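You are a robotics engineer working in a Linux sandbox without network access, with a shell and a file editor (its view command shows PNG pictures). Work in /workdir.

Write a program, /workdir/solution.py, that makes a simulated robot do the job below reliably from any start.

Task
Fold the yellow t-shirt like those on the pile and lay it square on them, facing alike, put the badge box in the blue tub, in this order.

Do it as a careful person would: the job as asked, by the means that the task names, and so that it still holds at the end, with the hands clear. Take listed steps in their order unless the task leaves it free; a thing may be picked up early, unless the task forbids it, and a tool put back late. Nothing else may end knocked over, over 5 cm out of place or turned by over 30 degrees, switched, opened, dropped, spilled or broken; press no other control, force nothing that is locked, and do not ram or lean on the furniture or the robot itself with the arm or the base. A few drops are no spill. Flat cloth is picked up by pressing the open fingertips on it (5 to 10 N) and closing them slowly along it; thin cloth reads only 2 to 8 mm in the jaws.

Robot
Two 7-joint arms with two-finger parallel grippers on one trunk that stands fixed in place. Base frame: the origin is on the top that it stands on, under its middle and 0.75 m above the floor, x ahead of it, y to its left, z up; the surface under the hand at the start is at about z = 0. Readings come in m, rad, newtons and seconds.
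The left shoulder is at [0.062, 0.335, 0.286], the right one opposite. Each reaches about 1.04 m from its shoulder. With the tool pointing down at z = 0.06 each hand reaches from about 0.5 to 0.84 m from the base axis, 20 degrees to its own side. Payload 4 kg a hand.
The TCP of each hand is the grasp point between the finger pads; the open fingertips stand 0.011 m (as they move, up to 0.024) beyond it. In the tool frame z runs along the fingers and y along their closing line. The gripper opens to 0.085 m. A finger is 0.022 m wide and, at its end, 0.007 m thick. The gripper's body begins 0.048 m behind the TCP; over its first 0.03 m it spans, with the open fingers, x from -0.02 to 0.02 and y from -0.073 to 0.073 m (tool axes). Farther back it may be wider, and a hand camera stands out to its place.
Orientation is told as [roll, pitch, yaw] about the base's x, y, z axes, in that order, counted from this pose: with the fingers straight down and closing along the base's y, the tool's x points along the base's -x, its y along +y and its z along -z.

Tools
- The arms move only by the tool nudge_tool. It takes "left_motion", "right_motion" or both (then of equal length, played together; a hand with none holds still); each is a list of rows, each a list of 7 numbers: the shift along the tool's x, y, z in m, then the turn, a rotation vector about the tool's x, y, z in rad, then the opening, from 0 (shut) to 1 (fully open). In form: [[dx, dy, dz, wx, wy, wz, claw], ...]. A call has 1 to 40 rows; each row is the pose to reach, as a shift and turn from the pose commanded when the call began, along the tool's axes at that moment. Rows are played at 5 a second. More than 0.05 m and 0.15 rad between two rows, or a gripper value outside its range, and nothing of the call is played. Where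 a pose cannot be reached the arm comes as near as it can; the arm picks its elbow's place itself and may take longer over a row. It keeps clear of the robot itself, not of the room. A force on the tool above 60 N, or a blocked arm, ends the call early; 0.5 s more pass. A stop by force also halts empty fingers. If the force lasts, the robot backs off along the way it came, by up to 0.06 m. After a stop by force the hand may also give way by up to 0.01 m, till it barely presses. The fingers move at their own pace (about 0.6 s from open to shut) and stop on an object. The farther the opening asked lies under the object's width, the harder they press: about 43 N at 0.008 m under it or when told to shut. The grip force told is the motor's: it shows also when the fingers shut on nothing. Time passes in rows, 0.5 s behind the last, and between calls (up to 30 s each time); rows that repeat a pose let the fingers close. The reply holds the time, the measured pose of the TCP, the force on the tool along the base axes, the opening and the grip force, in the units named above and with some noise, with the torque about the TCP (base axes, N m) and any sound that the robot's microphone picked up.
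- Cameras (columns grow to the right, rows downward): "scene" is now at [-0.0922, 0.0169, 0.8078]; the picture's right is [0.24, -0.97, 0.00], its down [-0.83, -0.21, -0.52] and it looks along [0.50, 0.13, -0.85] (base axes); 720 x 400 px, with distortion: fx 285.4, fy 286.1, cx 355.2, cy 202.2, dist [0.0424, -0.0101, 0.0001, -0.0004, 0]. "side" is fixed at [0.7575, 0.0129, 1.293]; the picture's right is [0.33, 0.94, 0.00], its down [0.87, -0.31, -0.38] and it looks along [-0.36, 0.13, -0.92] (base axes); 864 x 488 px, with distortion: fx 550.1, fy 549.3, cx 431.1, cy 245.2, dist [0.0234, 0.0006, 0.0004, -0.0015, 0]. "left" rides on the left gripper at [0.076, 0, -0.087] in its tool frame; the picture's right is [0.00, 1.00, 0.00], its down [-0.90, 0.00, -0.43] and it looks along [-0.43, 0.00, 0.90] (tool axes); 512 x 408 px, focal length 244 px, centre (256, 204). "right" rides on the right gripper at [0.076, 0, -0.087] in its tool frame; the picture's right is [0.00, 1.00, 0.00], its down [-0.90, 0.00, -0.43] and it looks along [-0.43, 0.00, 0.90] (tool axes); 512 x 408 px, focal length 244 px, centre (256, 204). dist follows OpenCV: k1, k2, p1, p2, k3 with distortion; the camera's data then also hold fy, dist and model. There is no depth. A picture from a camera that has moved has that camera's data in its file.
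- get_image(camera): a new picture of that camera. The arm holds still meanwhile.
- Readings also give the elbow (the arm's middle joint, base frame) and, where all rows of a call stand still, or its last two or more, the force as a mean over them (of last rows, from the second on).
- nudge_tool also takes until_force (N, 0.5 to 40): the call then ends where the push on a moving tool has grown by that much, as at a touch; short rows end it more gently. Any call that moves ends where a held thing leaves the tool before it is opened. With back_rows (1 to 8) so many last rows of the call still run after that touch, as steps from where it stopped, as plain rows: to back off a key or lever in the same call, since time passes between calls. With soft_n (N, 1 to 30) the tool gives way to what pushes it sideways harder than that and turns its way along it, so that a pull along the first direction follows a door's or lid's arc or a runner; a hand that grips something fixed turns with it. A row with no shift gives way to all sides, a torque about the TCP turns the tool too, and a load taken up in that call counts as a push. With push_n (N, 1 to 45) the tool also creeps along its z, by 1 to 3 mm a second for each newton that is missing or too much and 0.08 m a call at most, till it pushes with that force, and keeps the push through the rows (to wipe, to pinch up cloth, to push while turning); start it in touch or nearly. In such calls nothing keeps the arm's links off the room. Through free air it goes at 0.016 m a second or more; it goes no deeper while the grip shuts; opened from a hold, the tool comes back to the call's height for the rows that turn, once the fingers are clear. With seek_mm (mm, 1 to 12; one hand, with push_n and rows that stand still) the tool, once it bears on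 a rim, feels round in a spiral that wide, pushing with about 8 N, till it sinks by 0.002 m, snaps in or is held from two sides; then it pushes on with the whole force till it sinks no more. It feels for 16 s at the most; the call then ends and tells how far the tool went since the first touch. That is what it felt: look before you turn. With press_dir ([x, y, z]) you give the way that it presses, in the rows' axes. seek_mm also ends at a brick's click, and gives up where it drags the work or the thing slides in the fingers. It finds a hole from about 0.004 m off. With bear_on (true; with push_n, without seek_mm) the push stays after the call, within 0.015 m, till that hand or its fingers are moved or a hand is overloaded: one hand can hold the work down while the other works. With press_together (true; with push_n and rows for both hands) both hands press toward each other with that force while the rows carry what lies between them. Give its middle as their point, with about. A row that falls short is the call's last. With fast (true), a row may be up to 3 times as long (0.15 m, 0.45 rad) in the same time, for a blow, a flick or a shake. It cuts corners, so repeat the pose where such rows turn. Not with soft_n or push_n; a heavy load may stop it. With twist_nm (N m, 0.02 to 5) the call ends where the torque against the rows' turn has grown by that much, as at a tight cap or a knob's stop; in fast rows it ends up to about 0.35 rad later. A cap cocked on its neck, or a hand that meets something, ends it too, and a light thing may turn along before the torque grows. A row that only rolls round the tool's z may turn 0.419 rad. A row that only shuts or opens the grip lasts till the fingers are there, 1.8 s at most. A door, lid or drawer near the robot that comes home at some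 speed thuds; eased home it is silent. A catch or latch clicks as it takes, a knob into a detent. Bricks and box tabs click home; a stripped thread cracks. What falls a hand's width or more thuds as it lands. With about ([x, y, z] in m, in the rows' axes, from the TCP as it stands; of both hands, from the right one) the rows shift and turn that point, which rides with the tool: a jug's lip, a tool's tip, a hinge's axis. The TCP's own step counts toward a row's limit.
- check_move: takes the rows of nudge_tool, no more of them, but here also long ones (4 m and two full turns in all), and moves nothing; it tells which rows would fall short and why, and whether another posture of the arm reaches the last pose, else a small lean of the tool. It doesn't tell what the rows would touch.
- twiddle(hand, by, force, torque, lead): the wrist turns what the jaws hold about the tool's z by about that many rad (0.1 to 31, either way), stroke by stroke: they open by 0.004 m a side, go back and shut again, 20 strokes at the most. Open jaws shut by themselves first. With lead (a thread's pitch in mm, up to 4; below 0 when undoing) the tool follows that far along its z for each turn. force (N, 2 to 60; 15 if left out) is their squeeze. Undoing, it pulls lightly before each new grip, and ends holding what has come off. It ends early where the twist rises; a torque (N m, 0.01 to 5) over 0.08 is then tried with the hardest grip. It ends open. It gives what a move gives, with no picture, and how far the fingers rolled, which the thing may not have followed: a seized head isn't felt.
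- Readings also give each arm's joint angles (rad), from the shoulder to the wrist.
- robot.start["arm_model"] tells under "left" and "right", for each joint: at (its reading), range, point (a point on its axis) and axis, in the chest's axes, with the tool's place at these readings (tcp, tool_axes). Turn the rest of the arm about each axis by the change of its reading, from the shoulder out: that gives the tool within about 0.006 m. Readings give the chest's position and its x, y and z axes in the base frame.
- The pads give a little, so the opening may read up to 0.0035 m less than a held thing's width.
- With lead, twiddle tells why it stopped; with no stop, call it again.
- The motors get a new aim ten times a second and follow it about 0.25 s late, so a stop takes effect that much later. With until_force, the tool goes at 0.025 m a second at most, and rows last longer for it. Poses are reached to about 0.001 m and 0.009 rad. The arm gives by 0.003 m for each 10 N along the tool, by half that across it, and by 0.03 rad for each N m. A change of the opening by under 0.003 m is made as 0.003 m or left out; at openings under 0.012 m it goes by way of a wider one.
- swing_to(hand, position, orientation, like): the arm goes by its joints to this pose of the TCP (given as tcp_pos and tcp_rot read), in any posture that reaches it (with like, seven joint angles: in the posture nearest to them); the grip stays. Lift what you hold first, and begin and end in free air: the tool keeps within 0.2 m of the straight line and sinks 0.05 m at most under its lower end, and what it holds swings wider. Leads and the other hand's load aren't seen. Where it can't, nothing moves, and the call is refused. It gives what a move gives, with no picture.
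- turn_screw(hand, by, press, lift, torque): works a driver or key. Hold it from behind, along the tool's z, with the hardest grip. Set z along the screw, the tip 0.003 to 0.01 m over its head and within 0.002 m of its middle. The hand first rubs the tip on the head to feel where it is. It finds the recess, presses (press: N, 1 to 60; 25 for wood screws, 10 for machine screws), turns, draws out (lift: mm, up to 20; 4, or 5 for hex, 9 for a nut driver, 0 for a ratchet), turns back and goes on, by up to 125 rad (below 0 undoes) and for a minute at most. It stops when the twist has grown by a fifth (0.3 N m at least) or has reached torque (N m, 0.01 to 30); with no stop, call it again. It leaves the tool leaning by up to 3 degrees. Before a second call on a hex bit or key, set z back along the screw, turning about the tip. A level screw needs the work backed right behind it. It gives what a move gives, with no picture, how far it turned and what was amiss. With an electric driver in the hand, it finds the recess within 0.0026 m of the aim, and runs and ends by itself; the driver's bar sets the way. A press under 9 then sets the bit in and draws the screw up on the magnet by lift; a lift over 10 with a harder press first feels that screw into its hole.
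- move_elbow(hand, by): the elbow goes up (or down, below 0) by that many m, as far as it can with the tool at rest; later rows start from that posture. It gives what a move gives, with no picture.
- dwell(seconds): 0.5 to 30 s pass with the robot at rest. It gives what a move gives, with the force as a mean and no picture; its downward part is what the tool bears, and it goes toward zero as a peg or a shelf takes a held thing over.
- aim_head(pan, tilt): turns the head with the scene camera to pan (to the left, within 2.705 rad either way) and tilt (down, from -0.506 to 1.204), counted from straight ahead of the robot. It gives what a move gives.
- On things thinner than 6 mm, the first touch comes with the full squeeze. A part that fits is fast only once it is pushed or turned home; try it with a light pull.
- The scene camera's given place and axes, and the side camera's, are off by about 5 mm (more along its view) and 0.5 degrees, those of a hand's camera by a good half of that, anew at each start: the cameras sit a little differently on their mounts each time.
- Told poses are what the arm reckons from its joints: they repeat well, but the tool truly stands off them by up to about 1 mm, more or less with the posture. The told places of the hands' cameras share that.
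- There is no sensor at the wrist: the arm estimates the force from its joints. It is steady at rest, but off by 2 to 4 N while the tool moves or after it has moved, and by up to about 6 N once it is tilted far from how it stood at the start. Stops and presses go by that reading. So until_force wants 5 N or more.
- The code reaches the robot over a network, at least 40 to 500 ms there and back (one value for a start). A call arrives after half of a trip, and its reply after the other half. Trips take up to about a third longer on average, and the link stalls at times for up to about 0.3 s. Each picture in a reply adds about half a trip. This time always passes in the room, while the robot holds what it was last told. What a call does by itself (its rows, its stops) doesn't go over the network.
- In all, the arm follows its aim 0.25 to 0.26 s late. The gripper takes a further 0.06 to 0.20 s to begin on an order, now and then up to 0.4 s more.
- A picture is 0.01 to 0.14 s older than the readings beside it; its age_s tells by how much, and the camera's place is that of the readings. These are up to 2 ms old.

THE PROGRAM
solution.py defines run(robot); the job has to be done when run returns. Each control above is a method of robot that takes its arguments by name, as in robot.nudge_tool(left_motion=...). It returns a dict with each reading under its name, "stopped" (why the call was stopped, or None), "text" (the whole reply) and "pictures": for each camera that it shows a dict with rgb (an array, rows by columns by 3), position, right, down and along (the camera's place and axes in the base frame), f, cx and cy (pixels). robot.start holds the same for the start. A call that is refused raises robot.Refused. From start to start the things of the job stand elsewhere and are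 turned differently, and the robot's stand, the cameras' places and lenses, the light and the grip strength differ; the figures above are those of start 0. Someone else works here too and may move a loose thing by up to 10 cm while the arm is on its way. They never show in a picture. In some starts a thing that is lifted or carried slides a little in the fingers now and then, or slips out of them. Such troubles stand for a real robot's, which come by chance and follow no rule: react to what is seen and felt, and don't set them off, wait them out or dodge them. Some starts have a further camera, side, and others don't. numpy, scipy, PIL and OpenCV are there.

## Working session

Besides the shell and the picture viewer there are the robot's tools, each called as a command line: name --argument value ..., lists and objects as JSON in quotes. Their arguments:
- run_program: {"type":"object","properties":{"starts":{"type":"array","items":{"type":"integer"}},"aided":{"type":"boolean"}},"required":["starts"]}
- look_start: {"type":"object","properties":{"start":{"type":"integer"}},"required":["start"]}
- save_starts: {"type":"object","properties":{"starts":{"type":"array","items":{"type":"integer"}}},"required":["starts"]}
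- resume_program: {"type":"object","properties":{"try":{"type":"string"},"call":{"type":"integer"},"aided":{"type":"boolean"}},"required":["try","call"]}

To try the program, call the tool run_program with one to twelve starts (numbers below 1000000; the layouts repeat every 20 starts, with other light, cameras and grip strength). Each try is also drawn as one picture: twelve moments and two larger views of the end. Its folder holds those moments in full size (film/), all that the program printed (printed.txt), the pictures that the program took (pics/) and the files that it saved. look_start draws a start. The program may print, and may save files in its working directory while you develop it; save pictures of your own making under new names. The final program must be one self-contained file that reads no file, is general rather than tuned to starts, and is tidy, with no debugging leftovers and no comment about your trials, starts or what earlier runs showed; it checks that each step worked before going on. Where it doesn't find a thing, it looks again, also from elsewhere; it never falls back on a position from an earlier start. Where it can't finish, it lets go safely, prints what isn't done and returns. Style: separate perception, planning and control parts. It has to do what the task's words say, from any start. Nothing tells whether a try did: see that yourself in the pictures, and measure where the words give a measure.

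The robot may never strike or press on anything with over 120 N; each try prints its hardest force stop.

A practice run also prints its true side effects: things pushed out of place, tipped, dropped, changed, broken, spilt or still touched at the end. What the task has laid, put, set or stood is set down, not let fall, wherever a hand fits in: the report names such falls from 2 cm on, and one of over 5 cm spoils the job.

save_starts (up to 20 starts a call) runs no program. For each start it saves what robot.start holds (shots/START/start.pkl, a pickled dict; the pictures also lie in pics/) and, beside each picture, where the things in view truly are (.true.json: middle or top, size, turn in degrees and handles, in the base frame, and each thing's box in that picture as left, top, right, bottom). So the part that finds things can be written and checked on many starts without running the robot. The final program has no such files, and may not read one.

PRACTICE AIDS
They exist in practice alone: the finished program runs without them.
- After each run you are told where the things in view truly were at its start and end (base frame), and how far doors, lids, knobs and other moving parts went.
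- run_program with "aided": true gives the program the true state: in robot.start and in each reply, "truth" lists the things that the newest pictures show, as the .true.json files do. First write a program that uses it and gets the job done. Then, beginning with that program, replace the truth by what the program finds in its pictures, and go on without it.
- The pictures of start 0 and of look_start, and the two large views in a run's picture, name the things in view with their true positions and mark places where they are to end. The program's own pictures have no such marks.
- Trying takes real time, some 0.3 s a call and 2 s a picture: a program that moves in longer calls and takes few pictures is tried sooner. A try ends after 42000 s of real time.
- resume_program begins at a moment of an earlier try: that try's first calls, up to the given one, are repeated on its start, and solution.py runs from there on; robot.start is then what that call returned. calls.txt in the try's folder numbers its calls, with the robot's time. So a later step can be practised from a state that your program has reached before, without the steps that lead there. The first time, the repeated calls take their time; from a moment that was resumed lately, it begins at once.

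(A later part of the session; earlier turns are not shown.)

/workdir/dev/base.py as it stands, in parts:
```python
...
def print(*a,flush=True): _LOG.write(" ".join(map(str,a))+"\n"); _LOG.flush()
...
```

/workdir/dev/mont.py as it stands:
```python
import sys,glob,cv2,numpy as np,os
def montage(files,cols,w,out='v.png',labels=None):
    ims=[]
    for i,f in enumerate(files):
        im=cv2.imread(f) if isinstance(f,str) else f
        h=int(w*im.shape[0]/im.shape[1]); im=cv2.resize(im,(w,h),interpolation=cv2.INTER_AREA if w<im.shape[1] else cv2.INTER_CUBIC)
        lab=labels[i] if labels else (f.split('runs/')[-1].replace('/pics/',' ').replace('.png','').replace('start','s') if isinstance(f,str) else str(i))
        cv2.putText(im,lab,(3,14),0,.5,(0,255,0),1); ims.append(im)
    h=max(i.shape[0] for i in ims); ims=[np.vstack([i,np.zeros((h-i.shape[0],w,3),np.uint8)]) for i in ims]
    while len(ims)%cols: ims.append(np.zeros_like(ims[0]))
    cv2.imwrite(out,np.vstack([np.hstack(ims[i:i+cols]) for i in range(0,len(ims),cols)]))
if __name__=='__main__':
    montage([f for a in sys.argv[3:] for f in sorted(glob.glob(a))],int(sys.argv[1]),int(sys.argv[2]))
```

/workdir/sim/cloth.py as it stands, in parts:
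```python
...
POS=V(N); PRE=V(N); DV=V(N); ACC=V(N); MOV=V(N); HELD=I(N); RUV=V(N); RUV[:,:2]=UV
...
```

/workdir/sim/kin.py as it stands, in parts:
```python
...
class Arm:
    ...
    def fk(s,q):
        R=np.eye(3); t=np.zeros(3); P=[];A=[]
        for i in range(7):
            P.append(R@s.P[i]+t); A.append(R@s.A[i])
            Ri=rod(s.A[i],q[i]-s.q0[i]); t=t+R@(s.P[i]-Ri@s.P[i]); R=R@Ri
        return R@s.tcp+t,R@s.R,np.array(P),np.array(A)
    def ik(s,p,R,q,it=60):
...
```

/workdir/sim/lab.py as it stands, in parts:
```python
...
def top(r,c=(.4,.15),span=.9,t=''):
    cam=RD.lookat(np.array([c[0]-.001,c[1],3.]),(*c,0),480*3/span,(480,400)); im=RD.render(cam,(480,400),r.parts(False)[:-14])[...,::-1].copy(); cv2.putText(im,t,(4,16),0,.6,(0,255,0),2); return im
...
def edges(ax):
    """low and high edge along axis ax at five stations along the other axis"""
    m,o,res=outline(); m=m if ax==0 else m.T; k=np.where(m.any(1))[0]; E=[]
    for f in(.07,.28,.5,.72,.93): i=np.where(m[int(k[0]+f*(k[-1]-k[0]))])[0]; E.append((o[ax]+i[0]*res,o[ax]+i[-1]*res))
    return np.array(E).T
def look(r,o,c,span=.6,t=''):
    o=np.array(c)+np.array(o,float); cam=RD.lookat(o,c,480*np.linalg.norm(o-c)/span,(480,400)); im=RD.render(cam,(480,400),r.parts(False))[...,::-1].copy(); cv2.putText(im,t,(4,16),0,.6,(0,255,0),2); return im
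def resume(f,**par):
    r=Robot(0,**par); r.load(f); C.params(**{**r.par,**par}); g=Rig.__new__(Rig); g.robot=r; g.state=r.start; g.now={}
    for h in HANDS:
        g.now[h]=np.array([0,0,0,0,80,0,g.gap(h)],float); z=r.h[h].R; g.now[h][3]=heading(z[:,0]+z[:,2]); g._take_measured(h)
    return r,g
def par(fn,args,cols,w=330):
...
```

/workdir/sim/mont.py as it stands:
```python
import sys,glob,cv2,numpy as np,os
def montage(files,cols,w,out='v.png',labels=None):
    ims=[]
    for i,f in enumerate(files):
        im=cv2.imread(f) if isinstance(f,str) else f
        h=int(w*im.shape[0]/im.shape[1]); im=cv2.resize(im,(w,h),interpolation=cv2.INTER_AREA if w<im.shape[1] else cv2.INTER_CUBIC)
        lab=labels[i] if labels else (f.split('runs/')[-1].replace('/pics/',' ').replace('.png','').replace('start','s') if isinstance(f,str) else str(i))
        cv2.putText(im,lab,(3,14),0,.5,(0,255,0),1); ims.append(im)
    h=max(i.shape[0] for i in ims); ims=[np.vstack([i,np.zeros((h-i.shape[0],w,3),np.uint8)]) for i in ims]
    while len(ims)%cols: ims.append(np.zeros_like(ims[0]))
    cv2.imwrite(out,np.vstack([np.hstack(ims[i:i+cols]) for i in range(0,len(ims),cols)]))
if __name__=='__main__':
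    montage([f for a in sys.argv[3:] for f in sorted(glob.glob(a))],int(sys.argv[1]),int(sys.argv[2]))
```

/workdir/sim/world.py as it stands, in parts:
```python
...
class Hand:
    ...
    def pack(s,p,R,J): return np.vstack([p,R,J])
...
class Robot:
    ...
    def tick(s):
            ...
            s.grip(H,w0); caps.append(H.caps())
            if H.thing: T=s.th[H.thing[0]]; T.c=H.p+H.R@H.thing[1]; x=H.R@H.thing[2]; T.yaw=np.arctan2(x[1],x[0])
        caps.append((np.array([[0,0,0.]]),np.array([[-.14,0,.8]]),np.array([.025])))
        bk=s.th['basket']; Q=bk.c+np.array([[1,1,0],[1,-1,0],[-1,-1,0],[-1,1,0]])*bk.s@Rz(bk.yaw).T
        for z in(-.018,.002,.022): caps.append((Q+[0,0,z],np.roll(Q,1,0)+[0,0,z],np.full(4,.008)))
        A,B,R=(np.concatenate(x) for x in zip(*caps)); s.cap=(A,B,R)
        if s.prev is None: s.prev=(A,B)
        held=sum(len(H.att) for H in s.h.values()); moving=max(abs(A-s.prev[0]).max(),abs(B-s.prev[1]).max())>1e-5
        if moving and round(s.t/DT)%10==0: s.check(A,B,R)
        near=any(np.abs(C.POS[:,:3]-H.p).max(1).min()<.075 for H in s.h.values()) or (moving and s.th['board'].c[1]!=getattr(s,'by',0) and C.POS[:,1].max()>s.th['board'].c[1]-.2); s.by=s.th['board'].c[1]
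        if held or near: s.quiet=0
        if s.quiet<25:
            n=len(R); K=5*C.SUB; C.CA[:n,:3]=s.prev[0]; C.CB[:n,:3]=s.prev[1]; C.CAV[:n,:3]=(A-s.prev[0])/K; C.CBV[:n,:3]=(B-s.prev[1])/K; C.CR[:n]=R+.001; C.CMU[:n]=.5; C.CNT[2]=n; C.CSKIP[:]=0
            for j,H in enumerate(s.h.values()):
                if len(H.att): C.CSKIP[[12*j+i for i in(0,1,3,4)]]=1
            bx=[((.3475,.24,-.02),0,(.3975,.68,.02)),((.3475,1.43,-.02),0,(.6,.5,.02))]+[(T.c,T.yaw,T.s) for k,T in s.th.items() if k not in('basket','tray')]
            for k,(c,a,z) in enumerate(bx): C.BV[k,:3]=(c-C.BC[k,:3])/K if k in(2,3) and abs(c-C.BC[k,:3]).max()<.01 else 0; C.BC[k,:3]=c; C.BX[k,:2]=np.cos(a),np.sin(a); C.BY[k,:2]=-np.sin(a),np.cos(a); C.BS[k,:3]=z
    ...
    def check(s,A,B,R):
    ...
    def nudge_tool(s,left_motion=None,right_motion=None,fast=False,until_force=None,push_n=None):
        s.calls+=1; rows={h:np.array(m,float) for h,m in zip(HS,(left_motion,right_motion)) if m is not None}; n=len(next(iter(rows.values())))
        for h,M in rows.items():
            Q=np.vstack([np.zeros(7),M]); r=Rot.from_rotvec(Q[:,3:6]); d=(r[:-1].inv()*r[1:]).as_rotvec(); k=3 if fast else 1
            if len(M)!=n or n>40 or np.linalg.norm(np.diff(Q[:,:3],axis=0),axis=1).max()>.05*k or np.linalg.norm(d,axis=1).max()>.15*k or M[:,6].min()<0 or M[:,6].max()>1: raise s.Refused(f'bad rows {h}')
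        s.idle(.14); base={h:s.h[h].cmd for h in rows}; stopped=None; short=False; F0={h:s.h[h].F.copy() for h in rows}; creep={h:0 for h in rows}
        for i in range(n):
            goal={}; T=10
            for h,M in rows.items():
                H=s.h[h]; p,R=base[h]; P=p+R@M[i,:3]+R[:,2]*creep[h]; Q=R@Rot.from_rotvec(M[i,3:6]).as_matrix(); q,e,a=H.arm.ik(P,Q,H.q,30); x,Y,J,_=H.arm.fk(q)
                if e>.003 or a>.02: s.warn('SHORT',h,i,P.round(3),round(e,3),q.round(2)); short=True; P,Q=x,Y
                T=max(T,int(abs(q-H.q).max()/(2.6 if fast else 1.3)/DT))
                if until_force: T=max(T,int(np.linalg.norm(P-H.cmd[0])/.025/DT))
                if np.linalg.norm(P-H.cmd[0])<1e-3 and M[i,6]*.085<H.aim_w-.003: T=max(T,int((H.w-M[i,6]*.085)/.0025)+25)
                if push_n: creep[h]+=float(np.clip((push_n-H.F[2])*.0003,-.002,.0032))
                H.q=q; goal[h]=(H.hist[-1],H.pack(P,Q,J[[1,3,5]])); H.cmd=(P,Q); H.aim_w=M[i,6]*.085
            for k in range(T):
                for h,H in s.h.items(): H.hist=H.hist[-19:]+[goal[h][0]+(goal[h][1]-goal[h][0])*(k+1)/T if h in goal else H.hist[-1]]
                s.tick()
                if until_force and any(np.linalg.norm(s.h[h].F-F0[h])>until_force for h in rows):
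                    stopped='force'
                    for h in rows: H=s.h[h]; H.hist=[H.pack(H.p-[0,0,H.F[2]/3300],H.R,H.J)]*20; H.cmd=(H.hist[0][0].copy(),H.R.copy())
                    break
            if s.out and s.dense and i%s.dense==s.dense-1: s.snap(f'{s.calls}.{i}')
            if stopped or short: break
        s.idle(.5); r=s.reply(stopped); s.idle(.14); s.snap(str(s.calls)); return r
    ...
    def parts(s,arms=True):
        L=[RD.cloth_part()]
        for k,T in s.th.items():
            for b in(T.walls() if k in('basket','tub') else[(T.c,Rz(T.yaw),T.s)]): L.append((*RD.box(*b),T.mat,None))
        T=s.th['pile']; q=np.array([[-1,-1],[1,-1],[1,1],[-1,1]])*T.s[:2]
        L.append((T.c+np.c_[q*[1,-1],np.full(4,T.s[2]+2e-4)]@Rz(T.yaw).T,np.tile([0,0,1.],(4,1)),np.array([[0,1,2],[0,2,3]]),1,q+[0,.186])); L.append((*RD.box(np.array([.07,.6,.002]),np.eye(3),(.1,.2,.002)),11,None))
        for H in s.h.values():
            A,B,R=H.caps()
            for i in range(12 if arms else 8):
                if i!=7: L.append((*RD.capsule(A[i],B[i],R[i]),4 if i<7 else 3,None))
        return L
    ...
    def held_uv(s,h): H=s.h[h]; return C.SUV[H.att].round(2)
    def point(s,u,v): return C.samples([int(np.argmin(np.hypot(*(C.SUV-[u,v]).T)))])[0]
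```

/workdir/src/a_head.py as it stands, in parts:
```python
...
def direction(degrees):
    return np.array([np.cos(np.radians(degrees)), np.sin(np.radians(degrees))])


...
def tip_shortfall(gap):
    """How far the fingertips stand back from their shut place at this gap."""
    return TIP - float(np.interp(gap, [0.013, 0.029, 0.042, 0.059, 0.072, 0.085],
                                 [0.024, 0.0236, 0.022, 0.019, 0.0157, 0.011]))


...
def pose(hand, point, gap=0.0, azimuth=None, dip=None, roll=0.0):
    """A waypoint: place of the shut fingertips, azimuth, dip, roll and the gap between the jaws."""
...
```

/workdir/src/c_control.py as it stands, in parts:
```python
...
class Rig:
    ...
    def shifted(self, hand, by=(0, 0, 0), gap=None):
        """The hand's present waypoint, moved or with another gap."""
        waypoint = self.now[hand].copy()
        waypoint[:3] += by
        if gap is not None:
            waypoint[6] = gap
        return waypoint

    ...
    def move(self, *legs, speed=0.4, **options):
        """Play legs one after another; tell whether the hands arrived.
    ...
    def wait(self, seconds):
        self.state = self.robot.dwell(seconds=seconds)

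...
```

View /workdir/sim/v.png

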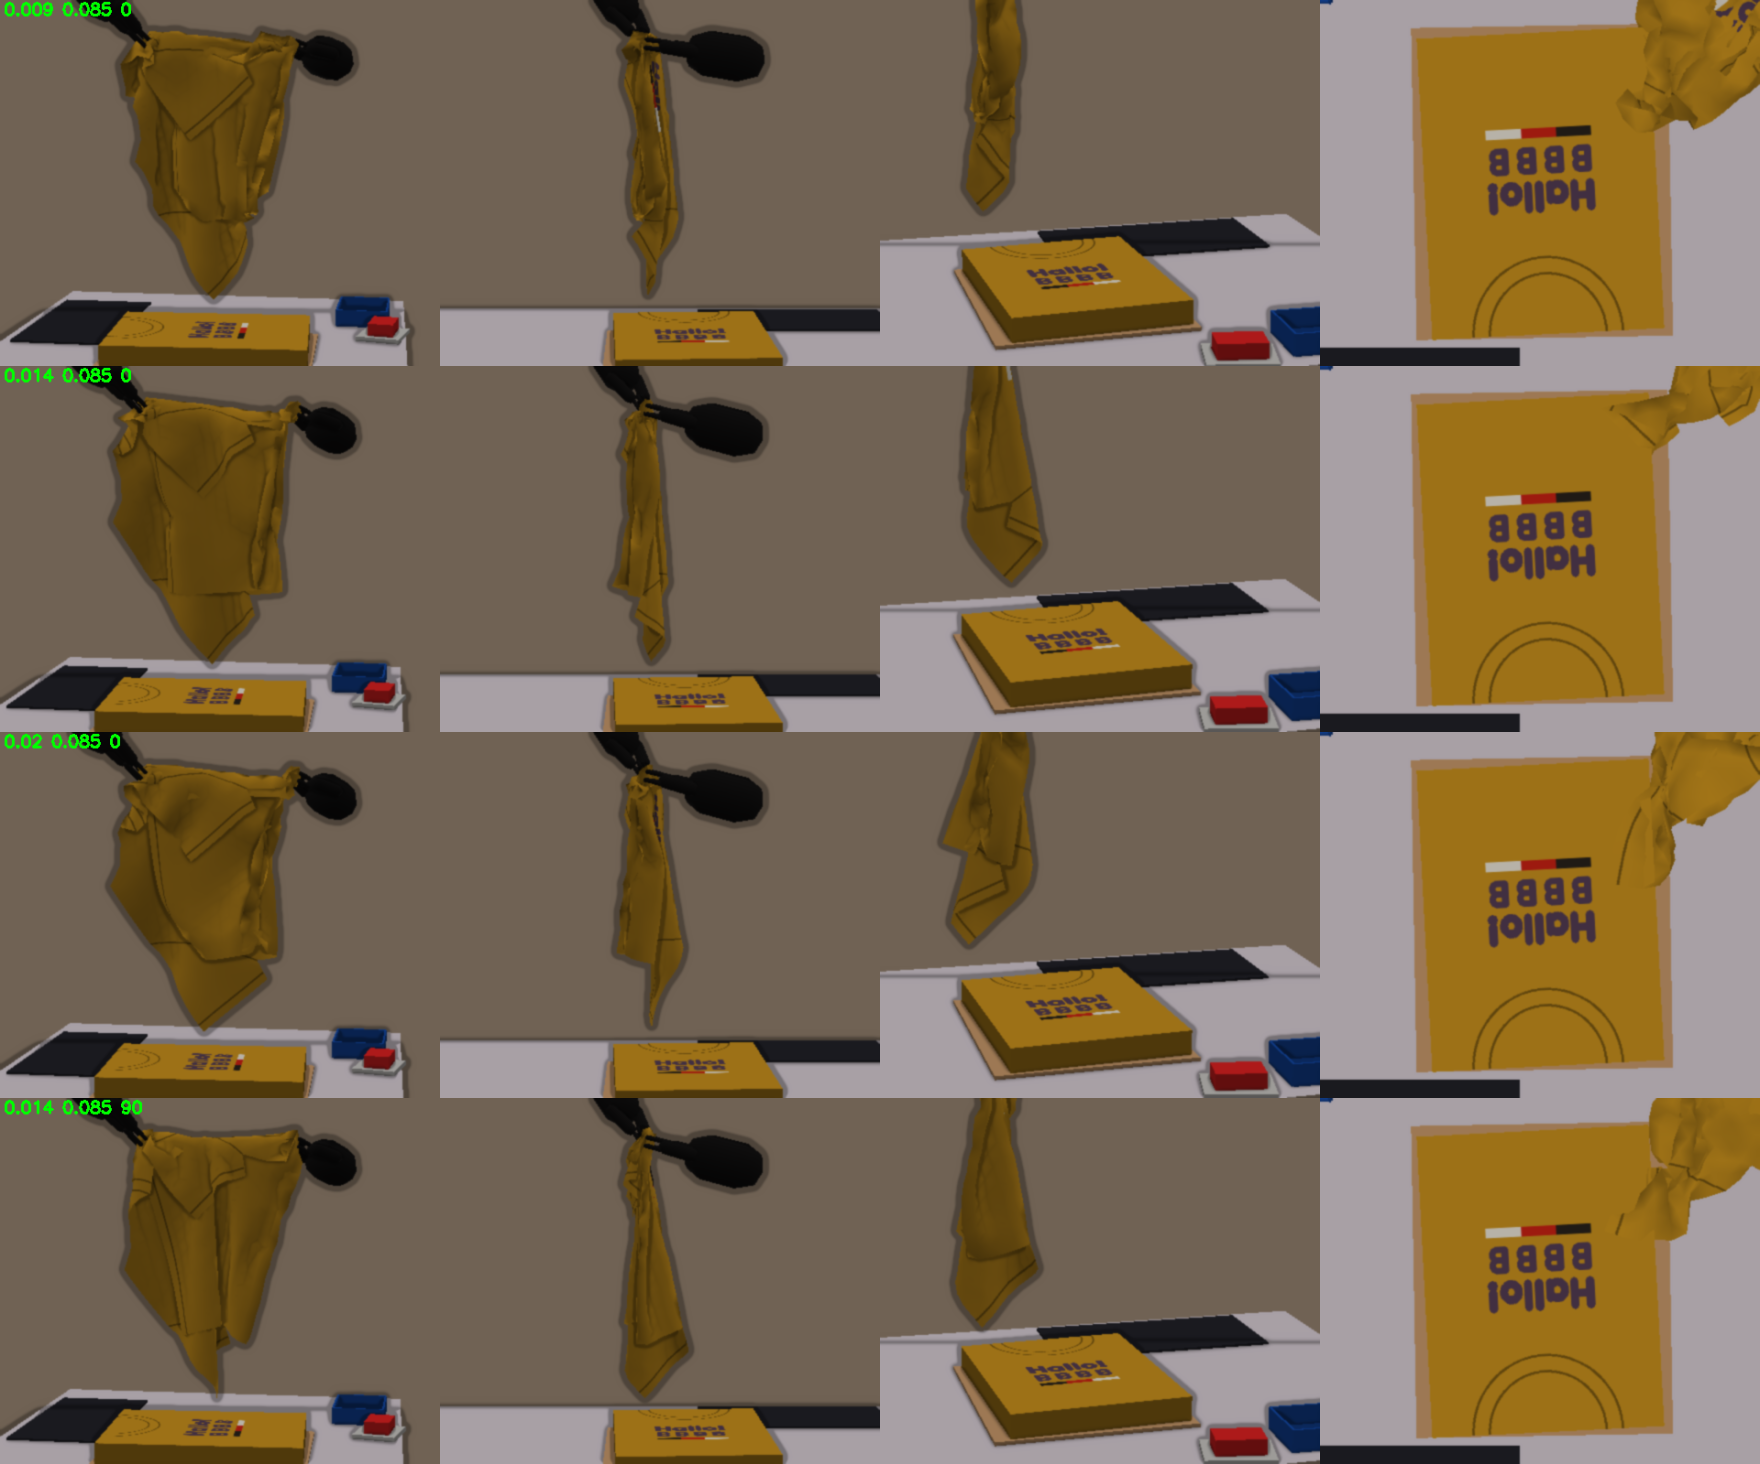

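```bash
cd /workdir/sim; python - <<'EOF'
s=open('world.py').read()
s=s.replace("q,e,a=H.arm.ik(P,Q,H.q,30); x,Y,J,_=H.arm.fk(q)\n","q,e,a=(H.q,0,0) if s.ghost else H.arm.ik(P,Q,H.q,30); x,Y,J,_=H.arm.fk(q)\n                if s.ghost: J=J*0+[0,0,3]\n")
s=s.replace("    dense=0\n","    dense=0; ghost=False\n")
s=s.replace("if moving and round(s.t/DT)%10==0: s.check(A,B,R)","if moving and round(s.t/DT)%10==0 and not s.ghost: s.check(A,B,R)")
open('world.py','w').write(s)
s=open('lab.py').read()
s+='''
def ghost(r):
    r.ghost=True
    for H in r.h.values(): H.J=H.J*0+[0,0,3]; H.hist=[H.pack(H.p,H.R,H.J)]*20
    r.prev=None
def release(g): g.move({h:g.shifted(h,gap=.04) for h in HANDS},{h:g.shifted(h,(0,0,.1),.04) for h in HANDS})
def gpinch(g,spots,gap=.04):
    P=lambda dz,w:{h:pose(h,(*c,dz-tip_shortfall(w)),w,a,90) for h,(c,a) in spots.items()}
    g.move(P(.15,gap)); g.move(P(.07,gap),{**P(-.001,gap),'speed':.15},{**P(-.001,gap),'rows':2},P(-.001,gap*.6),P(-.001,gap*.3),P(-.001,0))
'''
open('lab.py','w').write(s)
EOF
cat > x6.py <<'EOF'
from lab import *
def go(lb,vs,line,gap,st):
    ims=[]; r,g=resume(f'/tmp/G{lb}_0.31.pkl'); ghost(r); n=r.point(0,.03); 
    x=r.point(0,.2)[0]+.143; yn=n[1]-.03; yb=C.POS[:,1].max()
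    ya,yb=yn+vs,yb-.022
    gpinch(g,{'right':((x,ya),90-line),'left':((x,yb),90-line)},gap=gap); half=(yb-ya)/2+st
    print(lb,r.held_uv('right').tolist()[::3],r.held_uv('left').tolist()[::3])
    def T(c,z,th): 
        d=direction(th)*half; return {'left':pose('left',(*(c+d),z),0,th-line,90),'right':pose('right',(*(c-d),z),0,th-line,90)}
    c=np.array([x,(ya+yb)/2]); top_=.045
    g.move(T(c-[.05,0],.2,90),{**T(c-[.12,0],.6,90),'ease':True},speed=.25)
    r.th['board'].c[1]-=.36; r.th['pile'].c[1]-=.36; r.th['tray'].c[0]=r.th['box'].c[0]=.7; P=r.th['pile'].c
    cx=P[0]-.186+vs+half; y0=P[1]+.143; w=.286-.025
    g.move({**T(np.array([cx,y0-.224]),.6,0),'ease':True,'rows':12},speed=.25); g.wait(1); ims+=[look(r,(0.3,-2,.2),(cx,y0-.2,.33),.8,t=f'{lb} {vs} {line} {gap} {st}'),look(r,(0,2,.2),(cx,y0-.2,.33),.8)]
    g.move(T(np.array([cx,y0-.224]),.52+top_,0),T(np.array([cx,y0+.01]),w+top_,0),speed=.2); ims.append(look(r,(2,-.5,.5),(cx,y0-.1,.2),.7))
    g.move(T(np.array([cx,y0-.14]),w-.12+top_,0),T(np.array([cx,y0-w]),.02+top_,0),T(np.array([cx,y0-w-.005]),.012+top_,0),speed=.2)
    release(g); g.move({h:g.shifted(h,(0,.3*SIDE[h],.2)) for h in HANDS}); r.th['pile'].mat=9; ims.append(top(r,P[:2],.55)); print(lb,vs,line,'x',edges(0)-P[0],'y',edges(1)-P[1],C.POS[:,2].max())
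    return ims
par(go,[(lb,.085,0,.04,.005) for lb in(.009,.014,.02)]+[(.014,.085,90,.04,.005)],4,440)
EOF
sed -i 's/T=s.th\[.pile.\]; q=np.array/T=s.th["pile"]; q=np.array/; s/np.array(\[\[0,1,2\],\[0,2,3\]\]),1,q+\[0,.186\])/np.array([[0,1,2],[0,2,3]]),1 if T.mat==12 else 9,q+[0,.186])/' world.py
time python x6.py 2>&1 | tail -50
```

```text
0.014 [[-0.18, 0.09], [-0.13, 0.08], [-0.16, 0.09], [-0.14, 0.09], [-0.13, 0.68]] [[-0.17, 0.4], [-0.13, 0.4], [-0.12, 0.37], [-0.15, 0.35], [-0.14, 0.41]]
0.014 0.085 0 x [[-0.136 -0.166 -0.162 -0.152 -0.158]
 [ 0.17   0.176  0.184  0.19   0.194]] y [[-0.09  -0.13  -0.14  -0.144 -0.138]
 [ 0.148  0.164  0.16   0.16   0.156]] 0.08090658
0.014 [[-0.16, 0.07], [-0.15, 0.12], [-0.16, 0.1], [-0.14, 0.09], [-0.13, 0.68]] [[-0.15, 0.34], [-0.14, 0.43], [-0.15, 0.39], [-0.14, 0.37]]
0.014 0.085 90 x [[-0.019 -0.139 -0.161 -0.141 -0.145]
 [ 0.163  0.177  0.179  0.175  0.163]] y [[-0.065 -0.133 -0.149 -0.161 -0.151]
 [ 0.141  0.159  0.157  0.137  0.143]] 0.099617876
0.009 [[-0.18, 0.08], [-0.13, 0.09], [-0.17, 0.09], [-0.15, 0.09]] [[-0.18, 0.37], [-0.17, 0.43], [-0.16, 0.37], [-0.12, 0.34], [-0.15, 0.39], [-0.15, 0.37], [-0.14, 0.4]]
0.009 0.085 0 x [[-0.051 -0.129 -0.149 -0.143 -0.159]
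 [ 0.159  0.173  0.185  0.173  0.163]] y [[-0.031 -0.135 -0.149 -0.157 -0.155]
 [ 0.151  0.155  0.153  0.149  0.141]] 0.09202288
0.02 [[-0.18, 0.09], [-0.13, 0.09], [-0.16, 0.09], [-0.14, 0.09]] [[-0.17, 0.36], [-0.16, 0.38], [-0.12, 0.37], [-0.15, 0.39], [-0.14, 0.4]]
0.02 0.085 0 x [[-0.135 -0.163 -0.165 -0.143 -0.157]
 [ 0.179  0.183  0.187  0.191  0.195]] y [[-0.093 -0.131 -0.141 -0.147 -0.143]
 [ 0.145  0.159  0.157  0.153  0.153]] 0.075256355
real	0m12.304s
user	0m22.868s
sys	0m0.234s
```

View /workdir/sim/v.png

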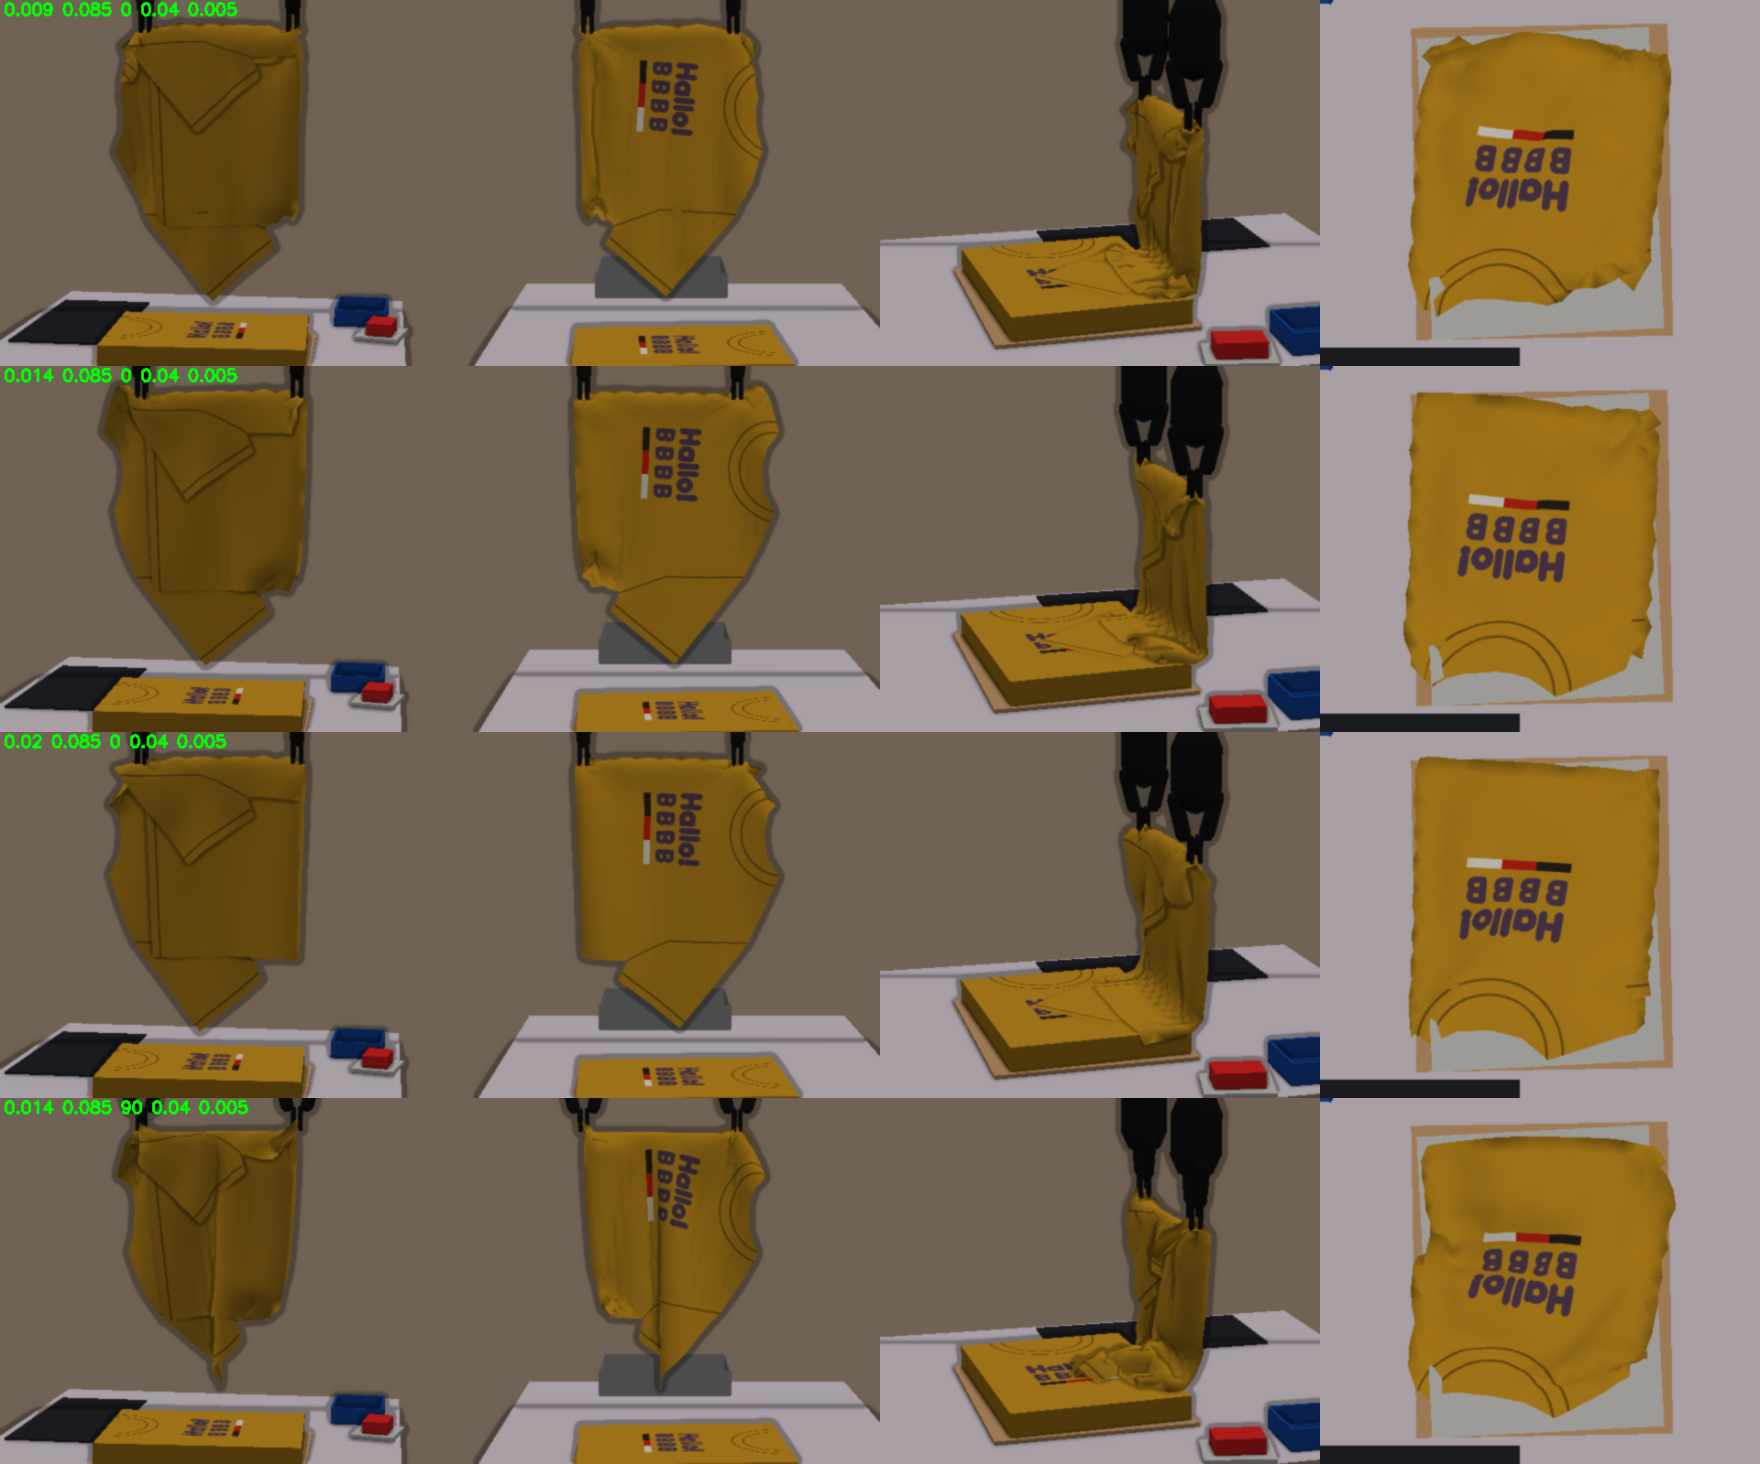

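```bash
cd /workdir; cat sim/mont.py; python - <<'EOF'
import sys,glob,cv2
sys.path.insert(0,'sim')
import mont
fs=[f'runs/004_start{k}/pics/' for k in (0,2,3,5,6,10)]
ims=[cv2.imread(sorted(glob.glob(f+'*_left.png'))[1]) for f in fs]+[cv2.imread(sorted(glob.glob(f+'*_right.png'))[1]) for f in fs[:3]]
mont.montage(ims,3,660,labels=['']*len(ims))
EOF
ls runs/005_start3/pics runs/005_start0/pics
```

```text
import sys,glob,cv2,numpy as np,os
def montage(files,cols,w,out='v.png',labels=None):
    ims=[]
    for i,f in enumerate(files):
        im=cv2.imread(f) if isinstance(f,str) else f
        h=int(w*im.shape[0]/im.shape[1]); im=cv2.resize(im,(w,h),interpolation=cv2.INTER_AREA if w<im.shape[1] else cv2.INTER_CUBIC)
        lab=labels[i] if labels else (f.split('runs/')[-1].replace('/pics/',' ').replace('.png','').replace('start','s') if isinstance(f,str) else str(i))
        cv2.putText(im,lab,(3,14),0,.5,(0,255,0),1); ims.append(im)
    h=max(i.shape[0] for i in ims); ims=[np.vstack([i,np.zeros((h-i.shape[0],w,3),np.uint8)]) for i in ims]
    while len(ims)%cols: ims.append(np.zeros_like(ims[0]))
    cv2.imwrite(out,np.vstack([np.hstack(ims[i:i+cols]) for i in range(0,len(ims),cols)]))
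if __name__=='__main__':
    montage([f for a in sys.argv[3:] for f in sorted(glob.glob(a))],int(sys.argv[1]),int(sys.argv[2]))
runs/005_start0/pics:
000_left.json
000_left.png
000_right.json
000_right.png
000_scene.json
000_scene.png
000_side.json
000_side.png
006_left.json
006_left.png
010_side.json
010_side.png
015_left.json
015_left.png
023_left.json
023_left.png

runs/005_start3/pics:
000_left.json
000_left.png
000_right.json
000_right.png
000_scene.json
000_scene.png
000_side.json
000_side.png
006_left.json
006_left.png
008_left.json
008_left.png
014_left.json
014_left.png
020_left.json
020_left.png
```

View /workdir/sim/v.png

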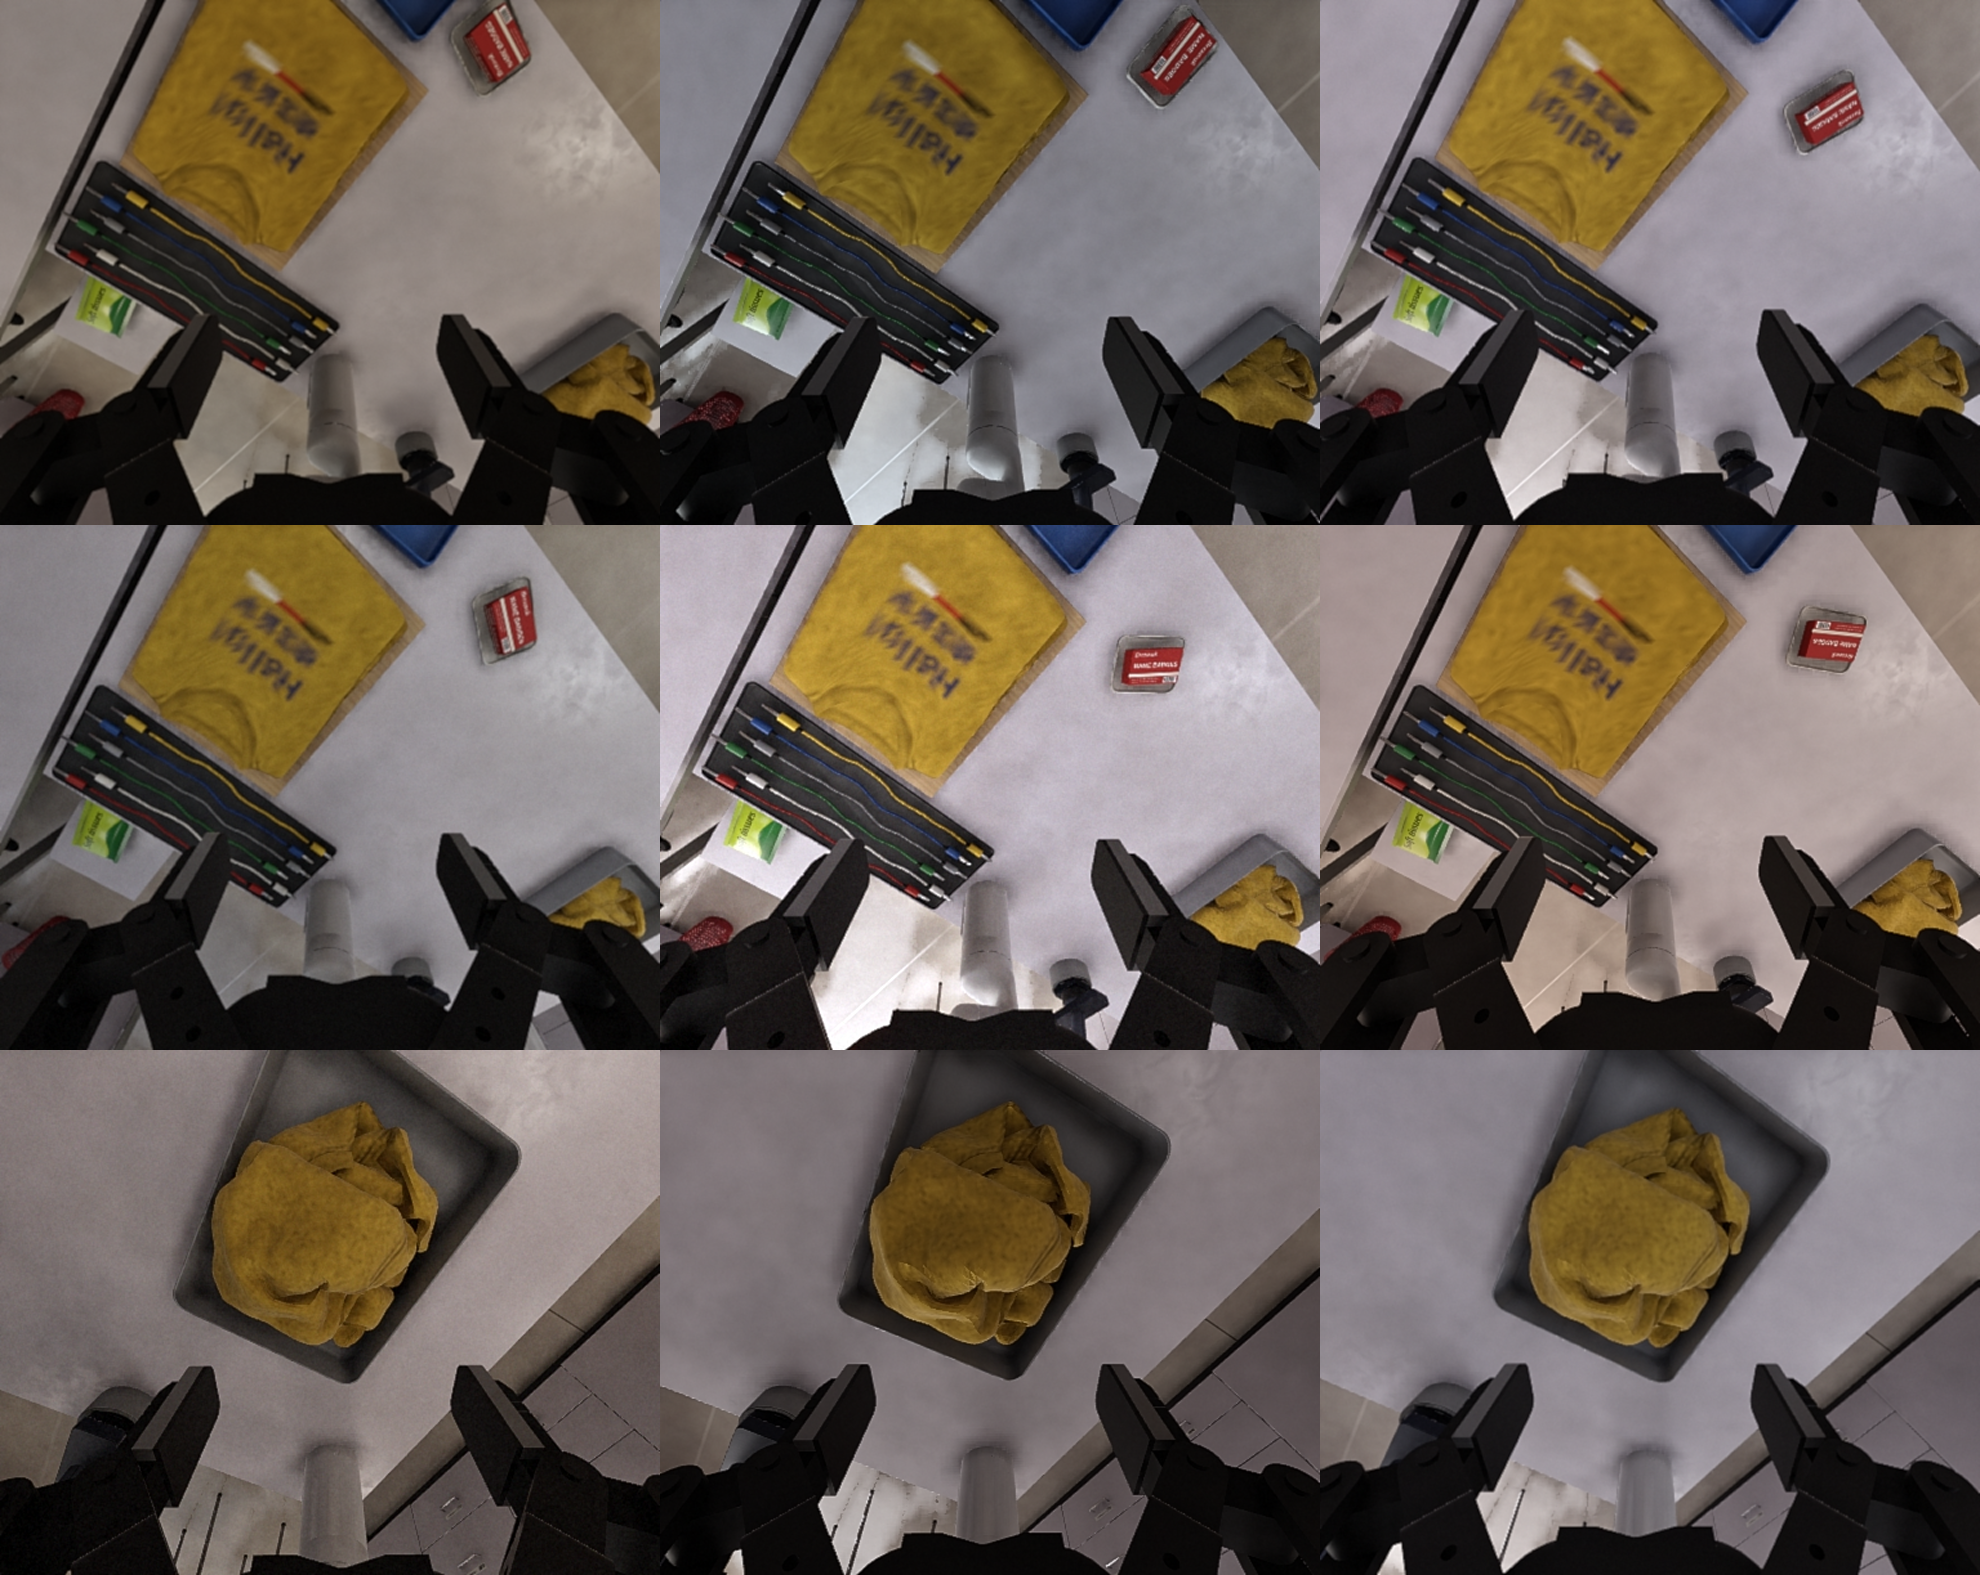

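```bash
cd /workdir; mv v.png sim/v.png; sed -i "s#out='v.png'#out='/workdir/sim/v.png'#" sim/mont.py
```

```text
(no output)
```

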